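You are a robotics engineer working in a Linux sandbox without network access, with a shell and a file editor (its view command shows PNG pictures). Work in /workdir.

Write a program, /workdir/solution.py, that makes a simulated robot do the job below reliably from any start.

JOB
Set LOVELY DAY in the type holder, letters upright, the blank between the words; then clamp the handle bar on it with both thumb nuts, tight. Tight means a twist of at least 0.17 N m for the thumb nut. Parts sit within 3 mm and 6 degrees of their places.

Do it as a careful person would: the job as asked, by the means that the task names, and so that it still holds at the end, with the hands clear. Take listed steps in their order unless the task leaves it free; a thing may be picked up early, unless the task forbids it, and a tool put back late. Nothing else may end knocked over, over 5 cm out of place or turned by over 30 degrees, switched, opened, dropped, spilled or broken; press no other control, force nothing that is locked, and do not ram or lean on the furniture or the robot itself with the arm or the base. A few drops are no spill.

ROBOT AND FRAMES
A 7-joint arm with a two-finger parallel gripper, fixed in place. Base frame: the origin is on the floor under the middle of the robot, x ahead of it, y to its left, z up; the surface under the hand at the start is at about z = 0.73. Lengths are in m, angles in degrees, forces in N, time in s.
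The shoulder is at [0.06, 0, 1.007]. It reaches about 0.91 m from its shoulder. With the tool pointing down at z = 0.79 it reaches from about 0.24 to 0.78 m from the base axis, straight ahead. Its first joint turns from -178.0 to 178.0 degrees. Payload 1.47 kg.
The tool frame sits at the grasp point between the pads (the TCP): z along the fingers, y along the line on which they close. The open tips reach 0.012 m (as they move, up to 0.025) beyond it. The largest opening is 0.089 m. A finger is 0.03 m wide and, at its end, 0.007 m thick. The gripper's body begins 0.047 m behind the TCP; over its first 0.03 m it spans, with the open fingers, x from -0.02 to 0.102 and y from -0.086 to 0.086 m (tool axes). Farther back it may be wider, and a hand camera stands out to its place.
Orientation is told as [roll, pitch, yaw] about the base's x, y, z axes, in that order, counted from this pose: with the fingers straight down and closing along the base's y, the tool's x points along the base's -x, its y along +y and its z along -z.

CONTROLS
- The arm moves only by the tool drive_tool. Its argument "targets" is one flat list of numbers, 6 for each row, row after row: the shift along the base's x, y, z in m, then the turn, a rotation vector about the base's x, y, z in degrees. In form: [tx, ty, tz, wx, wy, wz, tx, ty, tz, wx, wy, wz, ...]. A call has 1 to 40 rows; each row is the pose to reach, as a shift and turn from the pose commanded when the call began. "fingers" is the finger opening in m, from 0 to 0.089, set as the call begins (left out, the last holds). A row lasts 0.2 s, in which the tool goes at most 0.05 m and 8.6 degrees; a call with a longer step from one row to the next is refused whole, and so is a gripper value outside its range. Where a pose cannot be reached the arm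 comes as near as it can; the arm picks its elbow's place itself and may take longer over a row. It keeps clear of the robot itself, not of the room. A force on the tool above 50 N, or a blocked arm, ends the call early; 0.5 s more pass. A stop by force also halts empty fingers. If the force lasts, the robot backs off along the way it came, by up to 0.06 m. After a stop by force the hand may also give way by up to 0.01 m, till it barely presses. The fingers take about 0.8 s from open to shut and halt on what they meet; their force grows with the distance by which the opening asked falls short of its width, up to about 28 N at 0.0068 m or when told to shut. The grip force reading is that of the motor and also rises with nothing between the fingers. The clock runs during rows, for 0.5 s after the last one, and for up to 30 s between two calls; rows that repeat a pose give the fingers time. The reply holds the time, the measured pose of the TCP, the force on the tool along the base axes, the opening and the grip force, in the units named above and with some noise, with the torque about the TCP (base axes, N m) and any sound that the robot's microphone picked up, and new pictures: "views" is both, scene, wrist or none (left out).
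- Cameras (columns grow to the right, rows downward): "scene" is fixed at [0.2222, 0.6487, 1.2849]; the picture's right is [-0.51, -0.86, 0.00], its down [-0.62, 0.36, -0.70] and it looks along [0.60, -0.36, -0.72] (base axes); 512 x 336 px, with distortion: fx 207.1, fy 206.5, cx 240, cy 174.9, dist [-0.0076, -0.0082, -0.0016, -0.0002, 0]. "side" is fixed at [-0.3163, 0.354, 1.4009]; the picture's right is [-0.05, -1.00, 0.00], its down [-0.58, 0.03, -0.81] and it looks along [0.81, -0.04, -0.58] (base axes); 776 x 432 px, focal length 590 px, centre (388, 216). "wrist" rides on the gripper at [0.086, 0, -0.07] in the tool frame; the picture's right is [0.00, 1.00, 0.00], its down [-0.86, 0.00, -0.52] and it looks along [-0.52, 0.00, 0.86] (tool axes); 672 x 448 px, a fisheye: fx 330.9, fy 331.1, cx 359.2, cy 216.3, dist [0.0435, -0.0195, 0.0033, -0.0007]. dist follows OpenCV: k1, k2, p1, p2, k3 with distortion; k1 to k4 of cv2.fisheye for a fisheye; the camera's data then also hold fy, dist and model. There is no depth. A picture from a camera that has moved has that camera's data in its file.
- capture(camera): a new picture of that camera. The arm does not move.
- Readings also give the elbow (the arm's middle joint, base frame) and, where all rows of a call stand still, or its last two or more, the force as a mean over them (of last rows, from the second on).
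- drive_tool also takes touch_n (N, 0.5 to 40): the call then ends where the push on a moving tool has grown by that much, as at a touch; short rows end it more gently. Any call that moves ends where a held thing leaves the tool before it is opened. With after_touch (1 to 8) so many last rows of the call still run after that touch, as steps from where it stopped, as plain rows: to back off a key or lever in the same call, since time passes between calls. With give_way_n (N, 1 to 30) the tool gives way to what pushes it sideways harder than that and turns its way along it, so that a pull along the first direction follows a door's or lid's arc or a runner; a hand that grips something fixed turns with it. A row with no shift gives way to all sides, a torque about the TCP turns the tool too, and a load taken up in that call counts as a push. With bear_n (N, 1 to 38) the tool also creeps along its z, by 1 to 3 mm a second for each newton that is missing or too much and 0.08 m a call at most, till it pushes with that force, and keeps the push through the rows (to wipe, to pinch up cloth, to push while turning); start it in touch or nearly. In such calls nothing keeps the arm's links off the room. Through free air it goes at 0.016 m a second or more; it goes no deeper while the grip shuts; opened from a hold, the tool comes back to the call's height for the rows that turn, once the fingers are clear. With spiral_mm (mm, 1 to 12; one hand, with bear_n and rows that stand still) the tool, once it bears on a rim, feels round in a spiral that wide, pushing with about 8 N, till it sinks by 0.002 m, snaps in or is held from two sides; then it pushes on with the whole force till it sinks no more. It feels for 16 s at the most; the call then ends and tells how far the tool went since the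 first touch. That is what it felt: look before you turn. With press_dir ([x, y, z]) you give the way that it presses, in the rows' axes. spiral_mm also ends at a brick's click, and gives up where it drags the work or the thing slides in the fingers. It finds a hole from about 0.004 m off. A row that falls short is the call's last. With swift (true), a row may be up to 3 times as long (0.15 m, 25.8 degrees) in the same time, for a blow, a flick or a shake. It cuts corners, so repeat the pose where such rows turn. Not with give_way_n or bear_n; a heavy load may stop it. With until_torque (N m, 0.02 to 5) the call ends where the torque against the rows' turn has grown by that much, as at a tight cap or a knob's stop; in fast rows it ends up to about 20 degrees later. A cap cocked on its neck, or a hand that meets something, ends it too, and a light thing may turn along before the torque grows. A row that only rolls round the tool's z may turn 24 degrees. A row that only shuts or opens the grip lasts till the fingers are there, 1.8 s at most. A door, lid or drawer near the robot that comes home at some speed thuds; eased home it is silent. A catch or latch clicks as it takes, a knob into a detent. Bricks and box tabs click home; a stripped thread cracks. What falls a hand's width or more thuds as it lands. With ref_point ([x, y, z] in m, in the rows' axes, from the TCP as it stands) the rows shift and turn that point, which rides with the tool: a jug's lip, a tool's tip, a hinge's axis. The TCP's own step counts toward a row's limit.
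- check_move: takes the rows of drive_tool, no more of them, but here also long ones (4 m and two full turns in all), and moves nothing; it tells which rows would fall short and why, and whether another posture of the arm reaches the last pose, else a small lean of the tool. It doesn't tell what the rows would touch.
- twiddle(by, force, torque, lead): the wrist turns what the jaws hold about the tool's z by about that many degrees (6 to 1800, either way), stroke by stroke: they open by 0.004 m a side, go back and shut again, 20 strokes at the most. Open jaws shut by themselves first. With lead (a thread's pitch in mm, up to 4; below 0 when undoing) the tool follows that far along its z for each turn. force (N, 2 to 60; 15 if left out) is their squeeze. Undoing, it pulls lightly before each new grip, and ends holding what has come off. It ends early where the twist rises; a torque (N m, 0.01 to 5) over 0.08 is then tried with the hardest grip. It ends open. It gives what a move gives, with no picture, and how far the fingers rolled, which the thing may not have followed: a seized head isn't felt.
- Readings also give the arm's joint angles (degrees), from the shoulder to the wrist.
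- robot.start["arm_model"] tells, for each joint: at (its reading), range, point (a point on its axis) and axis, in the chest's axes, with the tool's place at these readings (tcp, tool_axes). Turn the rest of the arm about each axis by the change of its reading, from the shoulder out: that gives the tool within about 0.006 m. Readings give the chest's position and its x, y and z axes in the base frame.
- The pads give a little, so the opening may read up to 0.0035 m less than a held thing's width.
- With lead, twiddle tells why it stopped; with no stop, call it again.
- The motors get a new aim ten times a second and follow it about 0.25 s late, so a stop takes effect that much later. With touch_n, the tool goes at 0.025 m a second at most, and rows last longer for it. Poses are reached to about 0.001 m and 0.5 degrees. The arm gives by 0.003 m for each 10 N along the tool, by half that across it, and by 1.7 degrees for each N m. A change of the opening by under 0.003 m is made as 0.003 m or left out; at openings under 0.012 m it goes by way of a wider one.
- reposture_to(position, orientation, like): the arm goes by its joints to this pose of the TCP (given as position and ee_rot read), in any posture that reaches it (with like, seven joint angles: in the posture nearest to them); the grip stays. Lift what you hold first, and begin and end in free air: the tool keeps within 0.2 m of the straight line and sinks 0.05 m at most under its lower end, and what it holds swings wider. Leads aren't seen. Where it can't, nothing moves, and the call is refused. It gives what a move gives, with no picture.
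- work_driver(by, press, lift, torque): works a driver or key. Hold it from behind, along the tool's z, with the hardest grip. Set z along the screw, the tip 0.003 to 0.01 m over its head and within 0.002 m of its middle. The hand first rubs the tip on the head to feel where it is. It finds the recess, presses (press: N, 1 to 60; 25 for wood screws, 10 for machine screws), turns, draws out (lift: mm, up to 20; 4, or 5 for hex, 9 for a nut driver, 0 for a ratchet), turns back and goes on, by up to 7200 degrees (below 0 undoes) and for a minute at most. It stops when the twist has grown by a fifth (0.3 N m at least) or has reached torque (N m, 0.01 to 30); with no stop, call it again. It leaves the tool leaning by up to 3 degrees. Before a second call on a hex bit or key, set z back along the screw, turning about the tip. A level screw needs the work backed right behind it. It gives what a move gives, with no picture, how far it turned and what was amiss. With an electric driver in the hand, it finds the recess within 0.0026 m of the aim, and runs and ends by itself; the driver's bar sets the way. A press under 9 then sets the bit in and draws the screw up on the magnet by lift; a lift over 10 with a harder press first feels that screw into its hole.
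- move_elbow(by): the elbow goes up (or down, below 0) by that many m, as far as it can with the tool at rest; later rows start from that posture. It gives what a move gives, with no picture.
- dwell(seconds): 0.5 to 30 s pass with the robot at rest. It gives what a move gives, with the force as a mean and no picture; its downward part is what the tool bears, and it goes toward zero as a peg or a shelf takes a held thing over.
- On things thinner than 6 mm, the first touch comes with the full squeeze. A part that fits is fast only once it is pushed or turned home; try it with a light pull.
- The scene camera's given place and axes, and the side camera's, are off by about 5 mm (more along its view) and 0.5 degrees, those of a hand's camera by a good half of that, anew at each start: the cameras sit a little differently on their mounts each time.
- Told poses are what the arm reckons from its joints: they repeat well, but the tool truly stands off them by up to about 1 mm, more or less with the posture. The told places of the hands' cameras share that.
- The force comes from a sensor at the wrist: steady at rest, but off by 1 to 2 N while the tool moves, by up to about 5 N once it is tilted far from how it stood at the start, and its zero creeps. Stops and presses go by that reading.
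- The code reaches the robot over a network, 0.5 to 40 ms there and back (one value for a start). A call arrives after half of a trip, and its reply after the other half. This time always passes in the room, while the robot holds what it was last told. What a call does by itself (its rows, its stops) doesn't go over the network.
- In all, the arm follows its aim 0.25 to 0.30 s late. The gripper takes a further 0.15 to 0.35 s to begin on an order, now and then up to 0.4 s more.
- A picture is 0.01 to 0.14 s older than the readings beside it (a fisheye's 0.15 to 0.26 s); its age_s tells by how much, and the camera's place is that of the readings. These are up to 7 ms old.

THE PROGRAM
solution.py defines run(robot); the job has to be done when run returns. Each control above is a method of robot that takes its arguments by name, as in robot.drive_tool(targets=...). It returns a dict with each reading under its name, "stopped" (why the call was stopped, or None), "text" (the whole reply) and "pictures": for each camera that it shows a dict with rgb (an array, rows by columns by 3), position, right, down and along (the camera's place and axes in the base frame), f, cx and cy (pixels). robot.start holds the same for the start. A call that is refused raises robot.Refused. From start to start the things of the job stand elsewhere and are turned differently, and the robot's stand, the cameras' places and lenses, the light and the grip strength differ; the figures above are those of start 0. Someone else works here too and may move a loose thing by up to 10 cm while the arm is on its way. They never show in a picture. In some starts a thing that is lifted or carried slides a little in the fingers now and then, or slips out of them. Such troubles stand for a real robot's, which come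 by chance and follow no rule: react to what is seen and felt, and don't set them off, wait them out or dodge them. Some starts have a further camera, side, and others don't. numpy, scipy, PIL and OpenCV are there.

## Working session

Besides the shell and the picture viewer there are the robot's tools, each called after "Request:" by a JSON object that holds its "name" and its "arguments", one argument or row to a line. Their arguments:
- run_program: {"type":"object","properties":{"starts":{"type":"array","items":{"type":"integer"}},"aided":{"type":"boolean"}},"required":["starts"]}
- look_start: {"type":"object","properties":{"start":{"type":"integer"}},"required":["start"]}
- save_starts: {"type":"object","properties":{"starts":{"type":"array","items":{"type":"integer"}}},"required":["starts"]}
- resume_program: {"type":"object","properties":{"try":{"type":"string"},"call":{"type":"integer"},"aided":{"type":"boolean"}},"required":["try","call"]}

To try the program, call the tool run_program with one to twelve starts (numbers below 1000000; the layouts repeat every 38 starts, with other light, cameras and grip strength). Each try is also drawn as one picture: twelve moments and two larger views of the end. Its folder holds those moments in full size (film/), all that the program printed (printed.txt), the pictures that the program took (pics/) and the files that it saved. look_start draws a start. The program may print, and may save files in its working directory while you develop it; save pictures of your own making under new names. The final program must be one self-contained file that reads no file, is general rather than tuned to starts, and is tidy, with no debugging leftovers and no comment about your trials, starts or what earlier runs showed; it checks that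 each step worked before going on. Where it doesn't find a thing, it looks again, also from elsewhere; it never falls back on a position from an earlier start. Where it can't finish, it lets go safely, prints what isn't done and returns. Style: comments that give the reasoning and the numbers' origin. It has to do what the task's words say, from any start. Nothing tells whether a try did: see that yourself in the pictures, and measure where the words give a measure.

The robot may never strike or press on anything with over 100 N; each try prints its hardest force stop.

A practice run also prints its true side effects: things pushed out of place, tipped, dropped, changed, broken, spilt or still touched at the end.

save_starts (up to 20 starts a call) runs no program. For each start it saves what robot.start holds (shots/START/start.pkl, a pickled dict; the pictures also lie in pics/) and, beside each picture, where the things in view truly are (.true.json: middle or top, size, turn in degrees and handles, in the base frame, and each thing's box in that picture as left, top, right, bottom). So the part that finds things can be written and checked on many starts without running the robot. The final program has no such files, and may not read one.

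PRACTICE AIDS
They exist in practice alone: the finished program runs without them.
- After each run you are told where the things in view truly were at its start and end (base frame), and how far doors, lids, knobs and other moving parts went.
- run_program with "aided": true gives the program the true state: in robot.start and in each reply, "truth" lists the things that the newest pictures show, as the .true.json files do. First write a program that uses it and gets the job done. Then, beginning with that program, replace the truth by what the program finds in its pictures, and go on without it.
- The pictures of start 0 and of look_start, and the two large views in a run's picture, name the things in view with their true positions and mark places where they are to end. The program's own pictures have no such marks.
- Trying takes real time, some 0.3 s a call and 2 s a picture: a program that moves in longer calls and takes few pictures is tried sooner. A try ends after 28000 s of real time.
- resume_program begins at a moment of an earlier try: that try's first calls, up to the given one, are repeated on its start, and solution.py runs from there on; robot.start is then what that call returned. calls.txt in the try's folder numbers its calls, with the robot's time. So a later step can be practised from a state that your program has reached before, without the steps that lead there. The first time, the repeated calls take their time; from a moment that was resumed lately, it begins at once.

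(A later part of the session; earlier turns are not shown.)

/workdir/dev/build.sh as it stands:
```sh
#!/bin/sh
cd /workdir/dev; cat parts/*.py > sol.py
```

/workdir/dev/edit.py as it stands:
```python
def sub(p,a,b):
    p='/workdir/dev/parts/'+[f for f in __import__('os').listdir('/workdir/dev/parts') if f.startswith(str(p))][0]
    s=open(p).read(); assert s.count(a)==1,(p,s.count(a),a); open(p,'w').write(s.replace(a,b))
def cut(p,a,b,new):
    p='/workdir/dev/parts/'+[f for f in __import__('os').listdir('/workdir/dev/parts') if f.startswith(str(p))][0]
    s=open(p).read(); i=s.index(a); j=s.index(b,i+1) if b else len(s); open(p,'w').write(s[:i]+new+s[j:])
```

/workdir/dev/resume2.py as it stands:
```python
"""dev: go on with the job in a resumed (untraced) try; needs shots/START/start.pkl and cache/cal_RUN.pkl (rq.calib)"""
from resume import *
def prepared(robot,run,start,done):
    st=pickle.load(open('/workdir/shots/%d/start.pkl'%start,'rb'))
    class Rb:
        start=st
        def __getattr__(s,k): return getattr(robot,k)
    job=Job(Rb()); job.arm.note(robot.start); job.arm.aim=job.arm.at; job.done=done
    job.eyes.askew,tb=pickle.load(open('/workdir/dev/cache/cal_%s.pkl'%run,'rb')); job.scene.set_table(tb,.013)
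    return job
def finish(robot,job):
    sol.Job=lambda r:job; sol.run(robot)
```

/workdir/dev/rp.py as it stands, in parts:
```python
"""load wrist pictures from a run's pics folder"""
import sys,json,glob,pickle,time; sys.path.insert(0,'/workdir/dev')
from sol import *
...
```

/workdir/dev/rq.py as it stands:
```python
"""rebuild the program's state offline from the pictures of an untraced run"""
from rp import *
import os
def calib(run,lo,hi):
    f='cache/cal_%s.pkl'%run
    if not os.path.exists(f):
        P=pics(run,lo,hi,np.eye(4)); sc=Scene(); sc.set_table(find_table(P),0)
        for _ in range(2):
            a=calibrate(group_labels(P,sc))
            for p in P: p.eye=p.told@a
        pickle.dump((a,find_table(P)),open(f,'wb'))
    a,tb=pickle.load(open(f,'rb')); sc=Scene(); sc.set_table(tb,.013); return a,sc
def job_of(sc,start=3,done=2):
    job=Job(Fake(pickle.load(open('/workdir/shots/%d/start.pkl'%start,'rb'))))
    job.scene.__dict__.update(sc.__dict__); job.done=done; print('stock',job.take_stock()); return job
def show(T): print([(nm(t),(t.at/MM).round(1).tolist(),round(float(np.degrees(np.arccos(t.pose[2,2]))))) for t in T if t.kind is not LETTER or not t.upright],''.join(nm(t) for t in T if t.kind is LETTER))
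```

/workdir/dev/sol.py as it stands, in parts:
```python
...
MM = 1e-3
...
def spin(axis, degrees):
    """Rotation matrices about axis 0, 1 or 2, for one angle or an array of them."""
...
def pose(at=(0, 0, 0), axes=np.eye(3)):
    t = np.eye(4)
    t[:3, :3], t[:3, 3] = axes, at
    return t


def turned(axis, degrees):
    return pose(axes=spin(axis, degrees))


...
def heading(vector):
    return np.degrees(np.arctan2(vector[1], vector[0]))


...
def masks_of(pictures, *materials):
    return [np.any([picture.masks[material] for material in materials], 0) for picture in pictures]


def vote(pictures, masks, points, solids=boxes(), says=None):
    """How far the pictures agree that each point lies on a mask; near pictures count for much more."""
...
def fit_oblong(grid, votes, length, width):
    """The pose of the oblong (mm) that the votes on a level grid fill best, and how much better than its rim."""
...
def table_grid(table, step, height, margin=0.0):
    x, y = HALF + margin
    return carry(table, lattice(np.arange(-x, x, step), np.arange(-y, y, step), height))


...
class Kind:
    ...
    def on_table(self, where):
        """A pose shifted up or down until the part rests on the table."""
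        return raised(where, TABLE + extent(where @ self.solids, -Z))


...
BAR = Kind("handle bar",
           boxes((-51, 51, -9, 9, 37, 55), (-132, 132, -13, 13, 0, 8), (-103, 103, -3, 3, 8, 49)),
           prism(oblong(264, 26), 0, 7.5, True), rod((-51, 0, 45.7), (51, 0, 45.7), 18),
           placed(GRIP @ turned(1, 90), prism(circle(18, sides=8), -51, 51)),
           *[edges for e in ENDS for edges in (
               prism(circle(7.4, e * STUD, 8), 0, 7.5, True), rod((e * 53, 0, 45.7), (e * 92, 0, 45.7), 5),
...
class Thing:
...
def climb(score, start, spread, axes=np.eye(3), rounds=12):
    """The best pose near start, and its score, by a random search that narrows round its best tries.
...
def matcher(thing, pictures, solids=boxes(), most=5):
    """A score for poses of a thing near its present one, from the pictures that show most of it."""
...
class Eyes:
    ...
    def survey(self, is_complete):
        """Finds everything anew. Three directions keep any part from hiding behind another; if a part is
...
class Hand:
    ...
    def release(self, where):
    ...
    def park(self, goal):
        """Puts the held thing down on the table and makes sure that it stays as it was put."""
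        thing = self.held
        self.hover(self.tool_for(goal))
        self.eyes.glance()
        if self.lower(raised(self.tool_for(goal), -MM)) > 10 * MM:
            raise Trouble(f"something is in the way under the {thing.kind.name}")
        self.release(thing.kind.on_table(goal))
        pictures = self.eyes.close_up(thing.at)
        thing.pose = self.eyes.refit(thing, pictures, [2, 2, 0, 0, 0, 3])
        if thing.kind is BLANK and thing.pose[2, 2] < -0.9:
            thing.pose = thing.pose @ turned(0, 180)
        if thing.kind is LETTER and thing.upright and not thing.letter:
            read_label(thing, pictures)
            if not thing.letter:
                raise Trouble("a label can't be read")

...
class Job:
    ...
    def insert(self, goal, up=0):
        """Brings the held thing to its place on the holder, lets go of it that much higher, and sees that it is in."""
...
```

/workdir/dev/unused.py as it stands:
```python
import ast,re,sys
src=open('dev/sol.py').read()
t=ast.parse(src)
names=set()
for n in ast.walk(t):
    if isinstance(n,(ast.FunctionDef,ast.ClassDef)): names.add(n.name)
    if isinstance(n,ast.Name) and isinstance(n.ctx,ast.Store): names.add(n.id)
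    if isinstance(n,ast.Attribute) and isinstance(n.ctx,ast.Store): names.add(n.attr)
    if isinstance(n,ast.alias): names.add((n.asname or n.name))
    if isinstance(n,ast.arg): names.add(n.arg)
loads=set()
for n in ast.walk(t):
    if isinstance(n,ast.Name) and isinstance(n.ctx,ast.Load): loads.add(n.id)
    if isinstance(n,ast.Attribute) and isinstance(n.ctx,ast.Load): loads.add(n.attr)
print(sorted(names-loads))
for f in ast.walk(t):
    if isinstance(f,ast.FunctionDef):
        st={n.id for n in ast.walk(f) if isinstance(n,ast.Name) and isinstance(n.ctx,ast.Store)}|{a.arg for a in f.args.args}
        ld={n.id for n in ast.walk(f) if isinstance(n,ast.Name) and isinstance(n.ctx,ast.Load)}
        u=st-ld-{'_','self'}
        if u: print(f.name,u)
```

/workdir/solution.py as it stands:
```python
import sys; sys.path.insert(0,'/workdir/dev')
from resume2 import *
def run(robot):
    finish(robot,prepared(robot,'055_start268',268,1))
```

View /workdir/runs/060_start268/film.png

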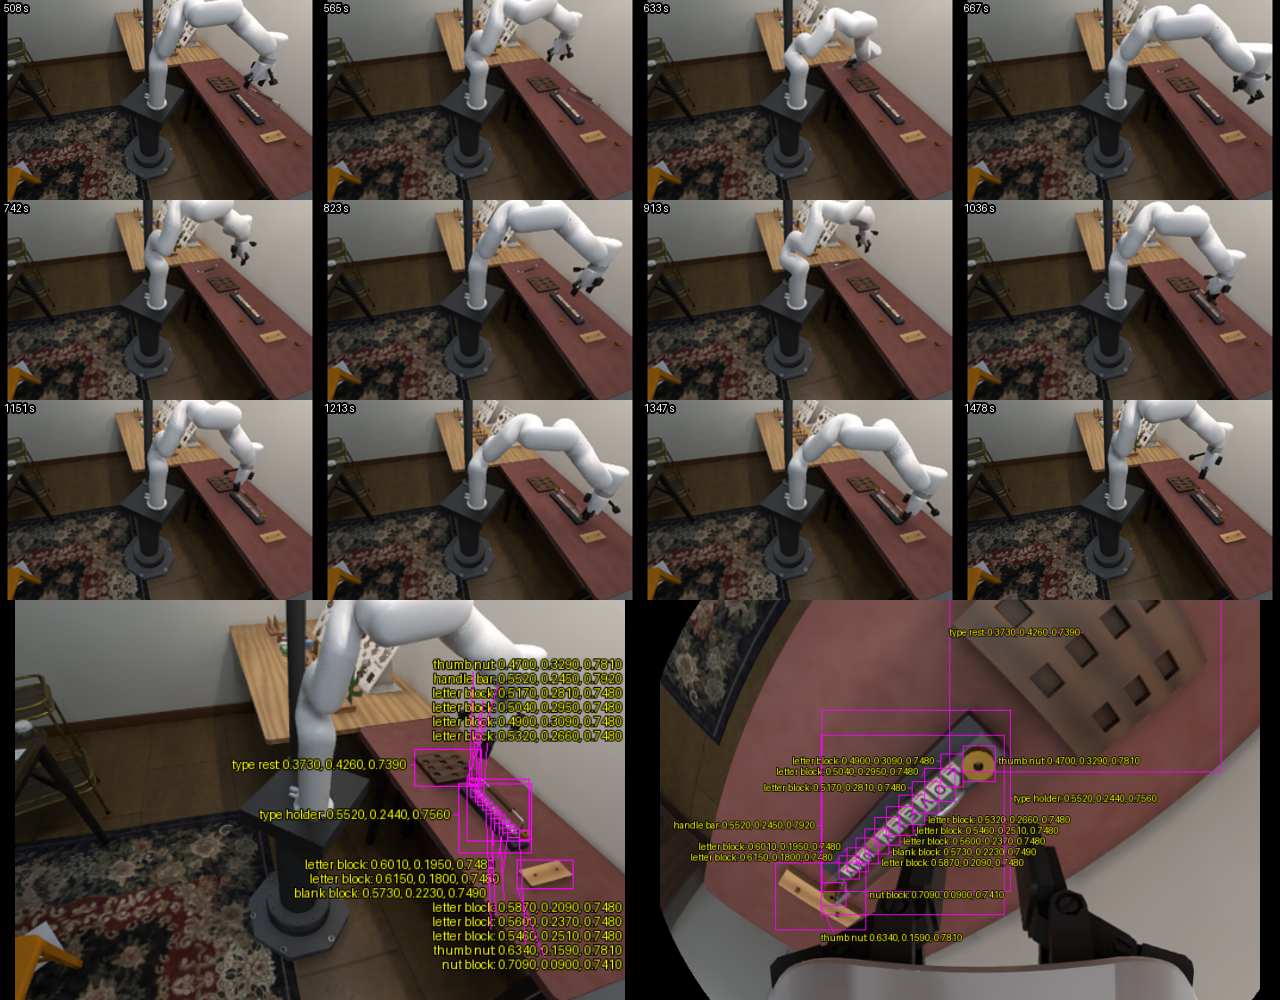

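```bash
cd /workdir && cat > /tmp/e.py <<'E'
import sys; sys.path.insert(0,'/workdir/dev')
from edit import *
sub('70_job','''        self.release(thing.kind.on_table(goal))
''','''        if thing.kind is BAR and goal[2, 2] > 0.85:         # it rights itself
            goal = pose(goal[:3, 3], spin(2, heading(goal[:3, 0])))
        self.release(thing.kind.on_table(goal))
''')
E
python3 /tmp/e.py; sh dev/build.sh; awk 'length>120' dev/sol.py; python3 dev/unused.py
cat > dev/q15.py <<'E'
from rp import *
import multiprocessing as mp, os,re
def one(f):
    scene,pictures=survey(f); out=[]
    for height,roll in [(46,0),(64,0),(81,0),(9,96),(9,-96)]:
        grid=table_grid(scene.table,2*MM,height*MM)
        votes=vote(pictures,masks_of(pictures,'brown','wood'),grid,says=functools.partial(against_table,scene))
        where,share=fit_oblong(grid,votes,100,18)
        where=where@turned(0,roll)@pose(-46*MM*Z)
        w,m=climb(matcher(Thing(BAR,where),pictures),where,[1.5,1.5,0,0,0,1.2])
        out.append(m)
    return f+' up %.2f side %.2f'%(max(out[:3]),max(out[3:]))
F=[]
for t in sorted(glob.glob('/workdir/runs/04*/trace.txt')):
    S=sorted(glob.glob(os.path.dirname(t)+'/survey*.pkl')); k=0; last=''
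    for l in open(t):
        if 'PICK' in l: last=l
        if 'SURVEY' in l:
            if 'PICK bar' in last and k<len(S): F.append(S[k].split('runs/')[1])
            k+=1
print(len(F))
with mp.Pool(2) as p:
    for r in p.imap(one,F[-70:]): print(r,flush=True)
E
export OMP_NUM_THREADS=1 OPENBLAS_NUM_THREADS=1; cd dev; timeout 560 python3 q15.py | awk '{print $1,$3,$5}' | paste - - 
```

```text
['_', '__init__', 'run']
25  	042_start149/survey048.pkl 0.52 0.25
042_start149/survey061.pkl 0.52 0.29	043_start169/survey044.pkl 0.51 0.29
046_start190/survey049.pkl 0.56 0.27	046_start190/survey059.pkl 0.54 0.26
046_start190/survey060.pkl 0.55 0.26	046_start190/survey062.pkl 0.54 0.26
046_start190/survey063.pkl 0.53 0.25	046_start190/survey065.pkl 0.53 0.24
046_start190/survey066.pkl 0.54 0.26	046_start190/survey068.pkl 0.54 0.26
046_start190/survey069.pkl 0.54 0.26	046_start190/survey071.pkl 0.52 0.26
046_start190/survey072.pkl 0.53 0.25	046_start190/survey074.pkl 0.51 0.25
046_start190/survey075.pkl 0.54 0.26	046_start190/survey077.pkl 0.53 0.26
046_start190/survey078.pkl 0.53 0.25	046_start190/survey080.pkl 0.54 0.27
046_start190/survey081.pkl 0.53 0.26	046_start190/survey083.pkl 0.53 0.26
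046_start190/survey084.pkl 0.53 0.25	046_start190/survey086.pkl 0.52 0.26
046_start190/survey087.pkl 0.54 0.27	046_start190/survey089.pkl 0.53 0.25
```

```bash
cd /workdir/dev && export OMP_NUM_THREADS=1 OPENBLAS_NUM_THREADS=1; time J=2 timeout 570 python3 q13.py 10 'nut inv' 'nut rim' 'nut lean' 'let inv' 'let x' 'let y' 'blank x' 'bar side'; cd ..; cp dev/sol.py solution.py; cp dev/sol.py dev/sol_061.py; cp -r dev/parts dev/parts_061
```

```text
nut inv 10/10 cpu max 53 {'45/45>90+9 54/36>0+3 ok': 6, '12/12>180 45/45>90+9 54/36>0+3 ok': 1, '45/45>90+9 36/54>0+6 ok': 1, '0/0>180 45/45>90+9 54/36>0+3 ok': 1} bad(seed,wall mm,reach) []
nut rim 9/10 cpu max 6 {'54/36>0+3 ok': 4, '0/0>90 54/36>0+3 ok': 3, '24/24>90 54/36>0+3 ok': 1, '0/0>90 36/54>0+6 ok': 1} bad(seed,wall mm,reach) [(8, 28, 0.77, '')]
nut lean 9/10 cpu max 17 {'0/40>0 ok': 5, '12/38>90 54/36>0+3 ok': 1, '12/52>0 ok': 1, '0/0>40 0/40>0 ok': 1} bad(seed,wall mm,reach) [(8, 28, 0.77, '')]
let inv 10/10 cpu max 9 {'36/54>90 36/54>0 ok': 8, '54/36>90 36/54>0 ok': 2} bad(seed,wall mm,reach) []
let x 10/10 cpu max 4 {'36/54>0 ok': 7, '24/24>90 36/54>0 ok': 2, '12/12>90 36/54>0 ok': 1} bad(seed,wall mm,reach) []
let y 10/10 cpu max 5 {'36/54>0 ok': 5, '0/0>90 36/54>0 ok': 2, '12/12>90 45/45>0 ok': 1, '0/0>90 45/45>0 ok': 1} bad(seed,wall mm,reach) []
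blank x 10/10 cpu max 14 {'36/54>0 ok': 7, '24/24>90 36/54>0 ok': 2, '12/12>90 36/54>0 ok': 1} bad(seed,wall mm,reach) []
bar side 10/10 cpu max 5 {'6/68>22 ok': 9, '45/45>96 6/68>22 ok': 1} bad(seed,wall mm,reach) []
real	3m33.444s
user	6m59.195s
sys	0m1.146s
```

```bash
cd /workdir && sed -n 1,514p dev/sol.py
```

```text
"""Set LOVELY DAY in the type holder and clamp the handle bar on it with both thumb nuts.

The hand camera surveys the table and models of the parts are fitted to its pictures. Every grasp and
every path is checked against those models and the wall before it is driven. Every step is checked by
sight or by feel, and after a mishap the table is surveyed anew.

Lengths are in m unless marked mm, angles in degrees. A pose is a 4 x 4 matrix.
"""
import functools
import itertools
from collections import Counter, namedtuple

import cv2
import numpy as np
from scipy import ndimage
from scipy.optimize import least_squares
from scipy.spatial.transform import Rotation

WORDS = "LOVELY DAY"
MM = 1e-3
TABLE = 0.73                    # height of the table's top, as told
X, Y, Z = np.eye(3)


class Trouble(Exception):
    """A step went otherwise than planned, so what is known about the table may be out of date."""


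# ---------------------------------------------------------------- geometry

def spin(axis, degrees):
    """Rotation matrices about axis 0, 1 or 2, for one angle or an array of them."""
    a = np.radians(degrees)
    i, j = (axis + 1) % 3, (axis + 2) % 3
    r = np.zeros(np.shape(a) + (3, 3))
    r[..., axis, axis] = 1
    r[..., i, i] = r[..., j, j] = np.cos(a)
    r[..., j, i], r[..., i, j] = np.sin(a), -np.sin(a)
    return r


def pose(at=(0, 0, 0), axes=np.eye(3)):
    t = np.eye(4)
    t[:3, :3], t[:3, 3] = axes, at
    return t


def turned(axis, degrees):
    return pose(axes=spin(axis, degrees))


def raised(t, by):
    return pose(by * Z) @ t


def about(point, degrees):
    """A turn about the vertical through a point."""
    return pose(point, spin(2, degrees)) @ pose(-point)


def levelled(t):
    """The pose turned about its own z until its y is level."""
    return t @ turned(2, heading(t[2, :2]))


def carry(t, points):
    return np.asarray(points) @ t[:3, :3].T + t[:3, 3]


def heading(vector):
    return np.degrees(np.arctan2(vector[1], vector[0]))


def wrap(degrees):
    return (degrees + 180) % 360 - 180


def unit(v):
    return v / (np.linalg.norm(v, axis=-1, keepdims=True) + 1e-12)


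def apart(a, b):
    """Distance between the origins of two poses."""
    return np.linalg.norm(a[:3, 3] - b[:3, 3])


def turn_between(a, b):
    """Rotation vector, in base axes, that takes pose a to pose b."""
    return Rotation.from_matrix(b[:3, :3] @ a[:3, :3].T).as_rotvec(degrees=True)


def lattice(xs, ys, z=0.0):
    """Points of a level grid, rows by columns by 3."""
    x, y = np.meshgrid(xs, ys)
    return np.dstack([x, y, np.full(x.shape, z)])


inverse = np.linalg.inv


def boxes(*spans):
    """Boxes from (x0, x1, y0, y1, z0, z1) in mm, each as the map that stretches the cube of +-1 onto it."""
    spans = np.reshape(spans, (-1, 3, 2)) * MM
    return np.array([pose(s.mean(1), np.diag(np.ptp(s, axis=1) / 2)) for s in spans]).reshape(-1, 4, 4)


def extent(solids, direction):
    """How far some boxes reach along a direction."""
    along = direction @ solids[:, :3]
    return (along[:, 3] + abs(along[:, :3]).sum(1)).max()


def clearance(a, b):
    """Least gap between two sets of boxes, by separating axes: never more than the true gap."""
    if not len(a) or not len(b):
        return np.inf
    a, b = np.broadcast_arrays(a[:, None, :3].swapaxes(2, 3), b[None, :, :3].swapaxes(2, 3))
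    edges = np.concatenate([a[:, :, :3], b[:, :, :3]], 2)
    crossed = np.cross(a[:, :, [0, 0, 0, 1, 1, 1, 2, 2, 2]], b[:, :, [0, 1, 2] * 3])
    axes = unit(np.concatenate([edges, crossed + 1e-10], 2))        # parallel edges give no axis: any one will do
    between = abs(axes @ (a[:, :, 3] - b[:, :, 3])[..., None])[..., 0]
    return (between - abs(axes @ edges.swapaxes(2, 3)).sum(3)).max(2).min()


# ---------------------------------------------------------------- pictures

def materials(rgb):
    """Masks of the materials, by log colour ratios. They count from the dull red of the table, which takes
    out the camera's cast and exposure; the limits lie midway between the values measured on the parts."""
    r, g, b = np.log(rgb + 2).transpose(2, 0, 1)
    reddish = (r - g > 0.17) & (b - g > -0.5 * (r - g)) & (b < r - 0.1) & (g > np.median(g) - 0.7)
    light, red, blue = (v - np.median(v[reddish] if reddish.any() else v) for v in (g, r - g, b - g))
    return {"table": (red > -0.17) & (abs(blue) < 0.1),
            "bare": (red > -0.08) & (red < 0.1) & (abs(blue) < 0.06),      # table beyond all doubt
            "slate": (red < -0.36) & (blue > 0.06) & (light < 0.45),
            "brown": (red < -0.12) & (blue < -0.03) & (blue > -0.2),
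            "wood": (blue < -0.2) & (blue > -0.58),
            "brass": blue < -0.58,
            "rubber": (red > 0.14) & (blue > -0.2),
            "white": (red < -0.25) & (abs(blue) < 0.15) & (light > 0.2)}


class Picture:
    """A picture with its camera. The lens follows OpenCV's models; the tiny tangential terms are left out."""

    def __init__(self, data, hand=boxes()):
        self.hand = hand                    # boxes round the hand and what it held, which hide what is behind
        axes = Rotation.from_matrix(np.transpose([data["right"], data["down"], data["along"]])).as_matrix()
        self.told = self.eye = pose(data["position"], axes)
        self.focus = np.array([data["f"], data.get("fy", data["f"])])
        self.centre = np.array([data["cx"], data["cy"]])
        self.fisheye = data.get("model") == "fisheye"
        self.bend = list(data.get("dist", [0, 0]))[:4 if self.fisheye else 2]

        rgb = np.asarray(data["rgb"], np.float32)
        self.size = np.array(rgb.shape[1::-1])
        self.ink = rgb[..., 1:].mean(2)     # without red, a label's red underline is as dark as its letter
        soft = cv2.GaussianBlur(rgb, (0, 0), 0.8)
        self.blue = np.log(soft[..., 2] + 2)
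        self.masks = materials(soft)
        across, down = (cv2.Sobel(soft, cv2.CV_32F, *d) / 8 / np.median(soft) for d in ((1, 0), (0, 1)))
        self.edges = np.dstack([(down * down).sum(2), -2 * (across * down).sum(2), (across * across).sum(2)])

    def project(self, points):
        """Pixel coordinates of points in the base frame; far outside for what the lens cannot see."""
        p = np.float32((points - self.eye[:3, 3]) @ self.eye[:3, :3])
        aside = np.hypot(p[..., 0], p[..., 1]) + 1e-9
        angle = np.arctan2(aside, p[..., 2])
        r = angle if self.fisheye else np.tan(np.minimum(angle, 1.1))
        r = np.where(angle < 1.03, r * np.polyval(self.bend[::-1] + [1], r * r), 9)
        return p[..., :2] * (r / aside)[..., None] * self.focus + self.centre

    def sample(self, layer, points):
        """A layer of this picture at points in the base frame; zero outside the picture."""
        return lookup(layer, self.project(points))

    def sees(self, points, solids=boxes()):
        """Which points are in the picture and hidden neither by the hand nor by some boxes."""
        seen = (abs(self.project(points) - self.size / 2) < self.size / 2 - 3).all(-1)
        for box in inverse(np.concatenate([self.hand, solids])):
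            eye = carry(box, self.eye[:3, 3])
            ray = carry(box, points[seen]) - eye
            enters, leaves = ((-np.sign(ray) - eye) / ray).max(1), ((np.sign(ray) - eye) / ray).min(1)
            seen[seen] = (enters < 0) | (enters > np.minimum(leaves, 1))
        return seen

    def outline(self, points):
        """The pixels within the convex outline of some points, with a rim of two."""
        uv = np.int32(np.clip(self.project(points), -2000, 2000).round()).reshape(-1, 2)
        mask = cv2.fillConvexPoly(np.zeros(self.size[::-1], np.uint8), cv2.convexHull(uv), 1)
        return cv2.dilate(mask, np.ones((5, 5))) > 0

    def detail(self, points):
        """Pixels to the mm at some points."""
        return self.focus[0] * MM / np.linalg.norm(points - self.eye[:3, 3], axis=-1)


def lookup(layer, uv):
    flat = np.float32(uv).reshape(-1, 2)
    rows = np.resize(flat, (len(flat) // 1024 + 1, 1024, 2))        # remap wants a picture of moderate sides
    values = cv2.remap(np.float32(layer), rows, None, cv2.INTER_LINEAR)
    return values.reshape(-1, *layer.shape[2:])[:len(flat)].reshape(uv.shape[:-1] + layer.shape[2:])


def masks_of(pictures, *materials):
    return [np.any([picture.masks[material] for material in materials], 0) for picture in pictures]


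def vote(pictures, masks, points, solids=boxes(), says=None):
    """How far the pictures agree that each point lies on a mask; near pictures count for much more."""
    yes = total = np.zeros(points.shape[:-1])
    for picture, mask in zip(pictures, masks):
        weight = picture.sees(points, solids) * np.minimum(picture.detail(points), 1.5) ** 3
        weight = weight * says(picture, points) if says else weight
        yes, total = yes + weight * picture.sample(mask, points), total + weight
    return yes / (total + 0.3)


def fit_oblong(grid, votes, length, width):
    """The pose of the oblong (mm) that the votes on a level grid fill best, and how much better than its rim."""
    along = (grid[0, 1] - grid[0, 0]) / MM
    step = np.linalg.norm(along)
    reach = int(np.hypot(length, width) / 2 / step) + 7
    offsets = lattice(*[np.arange(-reach, reach + 1) * step] * 2)
    fits = []
    for angle in range(0, 180, 3):
        outside = (abs(offsets @ spin(2, angle))[..., :2] - [length / 2, width / 2]).max(2) / step
        inside, rim = outside < 0, (outside > 1.5) & (outside < 6)
        share = cv2.filter2D(votes, -1, inside / inside.sum() - rim / rim.sum(), borderType=cv2.BORDER_CONSTANT)
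        fits.append((pose(grid.reshape(-1, 3)[share.argmax()], spin(2, heading(along) + angle)), share.max()))
    return max(fits, key=lambda fit: fit[1])


# ---------------------------------------------------------------- the arm

DOWN = pose(axes=np.diag([-1.0, 1, -1]))    # the tool's axes at roll = pitch = yaw = 0
TIPS = 25 * MM                              # the nearly shut tips reach this far beyond the TCP, as told
WIDE = 0.089                                # largest opening, as told


@functools.lru_cache(256)
def hand_boxes(opening, shut=None):
    """Boxes round the hand in the tool frame, measured in pictures and by touch.

    With shut, they take in the room that the fingers sweep on their way to that width.
    """
    w, inner = opening / MM / 2, (shut or opening) / MM / 2
    tip, rib, root = (15.5, 7, 5, 25), (9, 12.5, 5, 18), (15.5, 13, -25, 5)
    fingers = [(-wide, wide, *sorted((s * inner, s * (w + thick))), back, front)
               for s in (1, -1) for wide, thick, back, front in (tip, rib, root)]
    links, knuckles = w + 33, 57 + 0.66 * w
    return boxes(*fingers, (-18, 18, -links, links, -47, -22), (-22, 22, -knuckles, knuckles, -85, -45),
                 (-38, 38, -50, 50, -150, -65), (-55, 0, -16, 16, -125, -74),     # body and its junction box
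                 (68, 100, -15, 15, -95, -60), (30, 108, -15, 15, -120, -82),     # camera and its stalk
                 (-52, 52, -52, 52, -290, -150))                                  # wrist


def steps_between(first, last, most):
    """Even steps from some joint angles to others, in which no joint turns by more than so many degrees."""
    return np.linspace(first, last, int(abs(np.subtract(last, first)).max() / most) + 2)[1:]


class Kinematics:
    """The arm's joints turn about z, y, z, y, z, y, z, and the first three meet in the shoulder."""

    def __init__(self, start):
        model = start["arm_model"]
        back, points = np.eye(4), []        # undo the joints one by one to get the links at zero angles
        for angle, point, axis in zip(model["at"], model["point"], model["axis"]):
            point, axis = carry(back, point), unit(back[:3, :3] @ axis)
            undo = Rotation.from_rotvec(-angle * axis, degrees=True).as_matrix()
            back = pose(point, undo) @ pose(-point) @ back
            points.append(point)
        self.shoulder = points[1] + start["chest position"]
        links = np.diff([points[1], points[3], points[5], carry(back, model["tcp"])], axis=0) * [1, 0, 1]
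        self.upper, self.fore, self.hand = links
        self.limits = np.array(model["range"])

    def forward(self, q):
        """The tool's pose and the places of elbow and wrist at joint angles q."""
        r = spin(2, q[0]) @ spin(1, q[1]) @ spin(2, q[2])
        elbow = self.shoulder + r @ self.upper
        r = r @ spin(1, q[3])
        wrist = elbow + r @ self.fore
        r = r @ spin(2, q[4]) @ spin(1, q[5])
        return pose(wrist + r @ self.hand, r @ spin(2, q[6] + 180)), elbow, wrist

    def postures(self, tool):
        """All joint angles that give a pose: with the last joint chosen, the others follow in closed form."""
        q7 = np.arange(*self.limits[6], 0.5)
        r6 = tool[:3, :3] @ spin(2, -q7 - 180)
        reach = tool[:3, 3] - r6 @ self.hand - self.shoulder
        upper, fore = np.linalg.norm(self.upper), np.linalg.norm(self.fore)
        bend = ((reach ** 2).sum(1) - upper ** 2 - fore ** 2) / (2 * upper * fore)
        q4 = np.degrees(np.arccos(np.clip(bend, -1, 1))) + heading(self.upper[::-2]) - heading(self.fore[::-2])
        in_fore = spin(1, -q4) @ self.upper + self.fore
        in_hand = np.einsum("nji,nj->ni", r6, reach)
        lean = in_fore[:, 2] / np.hypot(in_hand[:, 0], in_hand[:, 2])
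        real = (abs(bend) < 1) & (abs(lean) < 1)
        q7, r6, reach, q4, in_fore, in_hand, lean = (v[real] for v in (q7, r6, reach, q4, in_fore, in_hand, lean))
        found = []
        for wrist_side, shoulder_side in itertools.product((1, -1), repeat=2):
            q6 = wrap(np.degrees(np.arctan2(-in_hand[:, 0], in_hand[:, 2]) + wrist_side * np.arccos(lean)))
            r5 = r6 @ spin(1, -q6)
            q5 = -heading(np.einsum("nji,nj->in", r5, reach) * in_fore[:, 0])
            r3 = r5 @ spin(2, -q5) @ spin(1, -q4)
            q1 = heading(shoulder_side * r3[:, :, 2].T)
            q2 = shoulder_side * np.degrees(np.arccos(np.clip(r3[:, 2, 2], -1, 1)))
            q3 = heading(shoulder_side * (r3[:, 2] * [-1, 1, 0]).T)
            found.append(np.c_[q1, q2, q3, q4, q5, q6, q7])
        return np.vstack(found)

    def solve(self, tool, like=None):
        """The plainest posture for a pose (elbow up, joints off their stops) and its strain, or (None, inf).

        With like, the posture is the one nearest to those joint angles.
        """
        q = self.postures(tool)
        room = np.minimum(q - self.limits[:, 0], self.limits[:, 1] - q)
        swung = abs(wrap(q[:, 0] - heading(tool[:3, 3] - self.shoulder)))
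        good = (room.min(1) > 5) & (abs(q[:, 2]) < 70) & (abs(q[:, 4]) < 110) & (swung < 70) & (q[:, 3] > 30)
        # A mast stands on a rear corner of the stand: the arm is neither to swing round to it nor to lean back on it.
        good &= (abs(q[:, 0]) < 107) & (abs(heading(tool[:3, 3] - self.shoulder)) < 107) & (q[:, 1] > -37)
        if not good.any():
            return None, np.inf
        q, room = q[good], room[good]
        strain = (q[:, 4] / 60) ** 2 + (q[:, 2] / 30) ** 2 + (np.maximum(0, 2 - room / 10) ** 2).sum(1)
        best = np.argmin(strain if like is None else ((q - like) ** 2).sum(1))
        return tuple(q[best]), strain[best]


class Arm:
    """Drives the robot, and keeps the hand and what it holds clear of the scene on the way."""

    def __init__(self, robot, scene):
        self.robot, self.scene = robot, scene
        self.kinematics = Kinematics(robot.start)
        self.note(robot.start)
        self.aim = self.at                  # the pose last commanded, from which rows count
        self.load = boxes()                 # what is held, in the tool frame
        self.knocks = 0                     # how often something stood in a way that was thought to be free

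    def note(self, reply):
        self.reply = reply
        self.at = pose(reply["position"], Rotation.from_euler("xyz", reply["ee_rot"], degrees=True).as_matrix()) @ DOWN
        self.force = np.array(reply.get("mean force", reply["contact_force"]))
        self.width = reply["width"]

    def drive(self, poses, **options):
        """One row to each pose. Tells whether the last one was reached."""
        rows = [np.r_[t[:3, 3] - self.aim[:3, 3], turn_between(self.aim, t)] for t in poses]
        self.note(self.robot.drive_tool(targets=np.ravel(rows).tolist(), **options))
        self.aim = self.at if self.reply["stopped"] else poses[-1]
        return not self.reply["stopped"] and apart(self.at, poses[-1]) < 4 * MM

    def line(self, goal, step=0.04, **options):
        """Straight to a pose, within the limits of 0.05 m and 8.6 degrees a row and 40 rows a call."""
        shift, turn = goal[:3, 3] - self.aim[:3, 3], turn_between(self.aim, goal)
        rows = int(min(39, max(np.linalg.norm(shift) / step, np.linalg.norm(turn) / 8))) + 1
        return self.drive([pose(self.aim[:3, 3] + k * shift,
                                Rotation.from_rotvec(k * turn, degrees=True).as_matrix() @ self.aim[:3, :3])
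                           for k in np.arange(1, rows + 1) / rows], **options)

    def fingers(self, opening):
        self.drive([self.aim], fingers=opening)

    def picture(self):
        """A wrist picture after some still rows: the arm settles late, and a picture is older than its readings."""
        self.drive([self.aim] * 4, views="wrist")
        return Picture(self.reply["pictures"]["wrist"], self.at @ hand_boxes(self.width))

    def body(self, q, opening):
        """Boxes round the hand, the wrist and the forearm at joint angles q."""
        tool, elbow, wrist = self.kinematics.forward(q)
        knots = [pose(wrist + k * (elbow - wrist), 0.05 * np.eye(3)) for k in (0, 0.3)]
        return np.concatenate([tool @ hand_boxes(opening), knots])

    def above(self, tool, load):
        """A pose lifted until the hand and its load are in free air."""
        lowest = -extent(tool @ np.concatenate([hand_boxes(0.03), load]), -Z)
        return raised(tool, max(0, self.scene.sky - lowest))

    def porch(self, tool):
        """The pose drawn back until 40 mm from the wall: moves by the joints are too rough for less."""
        solids = tool @ np.concatenate([hand_boxes(self.width), self.load])
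        lacking = 40 * MM - clearance(solids, self.scene.wall)
        return pose(-lacking * self.scene.table[:3, 1]) @ tool if lacking > 5 * MM else tool

    def way_is_clear(self, first, last):
        """Follows the straight way through joint space in steps of 4 degrees."""
        solids = self.scene.solids()
        for q in steps_between(first, last, 4)[:-1]:
            moving = np.concatenate([self.body(q, self.width), self.kinematics.forward(q)[0] @ self.load])
            if (-extent(moving, -Z) < self.scene.sky - 6 * MM or clearance(moving, solids) < 6 * MM
                    or clearance(moving, self.scene.wall) < 22 * MM):
                return False
        return True

    def open_air(self, tool):
        """A waypoint for a pose: the fingers straight down, over the table, well in from the wall and its ends."""
        table = self.scene.table
        foot, along = carry(inverse(table), [self.kinematics.shoulder, tool[:3, 3]])[:, 0]
        return pose(carry(table, (foot + 0.6 * (along - foot), -0.07, 0.17)), spin(2, heading(tool[:3, 1]) - 90)) @ DOWN

    def travel(self, goal):
        """From free air to a pose in free air, by as few stops as give a clear way. False if there is none."""
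        leave, arrive = self.porch(self.aim), self.porch(goal)
        last = self.kinematics.solve(arrive)[0]
        if not last:
            return False
        if apart(leave, self.aim) > 0:
            self.line(leave)
        stops = ([(raised(leave, up), self.reply["joint angles"]) for up in (0.03, 0.08)]
                 + [(raised(self.open_air(end), up), None) for end in (leave, arrive) for up in (0, 0.1)]
                 + [(raised(arrive, up), last) for up in (0.08, 0.03)])
        stops = list(filter(None, (self.kinematics.solve(tool, like)[0] for tool, like in stops)))
        is_clear, refusals = functools.lru_cache(None)(self.way_is_clear), 0
        for route in ([*via, last] for count in range(5) for via in itertools.combinations(stops, count)):
            if refusals < 3 and all(map(is_clear, [tuple(self.reply["joint angles"]), *route], route)):
                try:
                    for q in route:
                        self.swing(q)
                except self.robot.Refused:
                    refusals += 1
                    continue
                if apart(arrive, goal) > 0 and not self.line(goal, touch_n=10):
                    self.line(arrive)
                    raise Trouble("the hand was held up near the wall")
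                return True
        return False

    def swing(self, last):
        """Straight through joint space, in legs of at most 45 degrees.

        On a longer leg the robot may choose a way of its own, which has not been checked against the wall.
        """
        for q in steps_between(self.reply["joint angles"], last, 45):
            tool = self.kinematics.forward(q)[0]
            angles = Rotation.from_matrix((tool @ DOWN)[:3, :3]).as_euler("xyz", degrees=True)
            self.note(self.robot.reposture_to(position=tool[:3, 3].tolist(), orientation=angles.tolist(),
                                              like=q.tolist()))
            if self.reply["stopped"] or apart(self.at, tool) > 10 * MM:
                why = (self.reply["stopped"] or "the arm was held up on its way").split(";")[0]
                self.aim, self.knocks = self.at, self.knocks + ("held thing" not in why)
                raise Trouble(why)
            self.aim = tool


# ---------------------------------------------------------------- the table and the wall

HALF = np.array([542, 210]) * MM            # half the length and half the width of the table's top, measured


def table_grid(table, step, height, margin=0.0):
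    x, y = HALF + margin
    return carry(table, lattice(np.arange(-x, x, step), np.arange(-y, y, step), height))


def find_table(pictures):
    """The pose of the table's top, with x along it and y toward the wall.

    It is the oblong of the table's size that the pictures agree on best, so it matters little if one of them
    misses an end or takes a door for the table. What none of them shows counts neither way.
    """
    masks = [mask - 0.4 for mask in masks_of(pictures, "table")]
    grid = lattice(*[np.arange(-1.2, 1.2, 10 * MM)] * 2, TABLE)
    rough, share = fit_oblong(grid, vote(pictures, masks, grid), *(2 * HALF / MM))
    if share < 0.05:
        raise Trouble("the table is not in sight")
    rough = rough @ turned(2, 180 * (rough[:3, 1] @ rough[:3, 3] < 0))
    votes = vote(pictures, masks, table_grid(rough, 2 * MM, 0, 0.08))

    def contrast(poses):
        """How much more table there is on lines just inside the edge than on lines just outside it."""
        total = 0
        for out in (-18, -8, -4, -1.5, 1.5, 4, 8, 18):
            rim = spread_out(inverse(rough) @ poses, prism(oblong(*(2 * HALF / MM + 2 * out)), 0, 0, True)[:, :3])
            total -= np.sign(out) * lookup(votes, (rim[..., :2] + HALF + 0.08) / (2 * MM)).mean(1)
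        return total
    return climb(contrast, rough, [10, 10, 0, 0, 0, 1])[0]


class Scene:
    """What is known to stand where."""

    def __init__(self):
        self.things = []

    def set_table(self, table, wall_gap):
        self.table = table
        x, y = HALF / MM
        y += wall_gap / MM
        # Higher up, the wall carries a light switch. What stands beyond the table's ends is not known.
        self.wall = table @ boxes((-2000, 2000, y, y + 200, -100, 1000), (-2000, 2000, y - 20, y, 330, 1000))
        self.furniture = table @ boxes((-2000, 2000, -2000, 2000, -200, 0), (x + 100, 2000, -500, y, 0, 250),
                                       (-2000, -x - 100, -500, y, 0, 250))

    def all(self, *kinds):
        return [thing for thing in self.things if thing.kind in kinds]

    @property
    def sky(self):
        """The height from which on the air is free: 15 mm over the tallest thing, or over the 55 mm of the bar."""
        return max([TABLE + 55 * MM] + [extent(thing.solids, Z) for thing in self.things]) + 15 * MM

    def has_room(self, solids):
        """Whether some boxes lie over the table, well in from its edges."""
        solids = inverse(self.table) @ solids
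        return all(extent(solids, side * axis) < half - 25 * MM
                   for axis, half in zip((X, Y), HALF) for side in (1, -1))

    def solids(self, but=()):
        """Boxes round everything but the wall and some things; the table comes first."""
        return np.concatenate([self.furniture] + [t.solids for t in self.things if t not in but])
```

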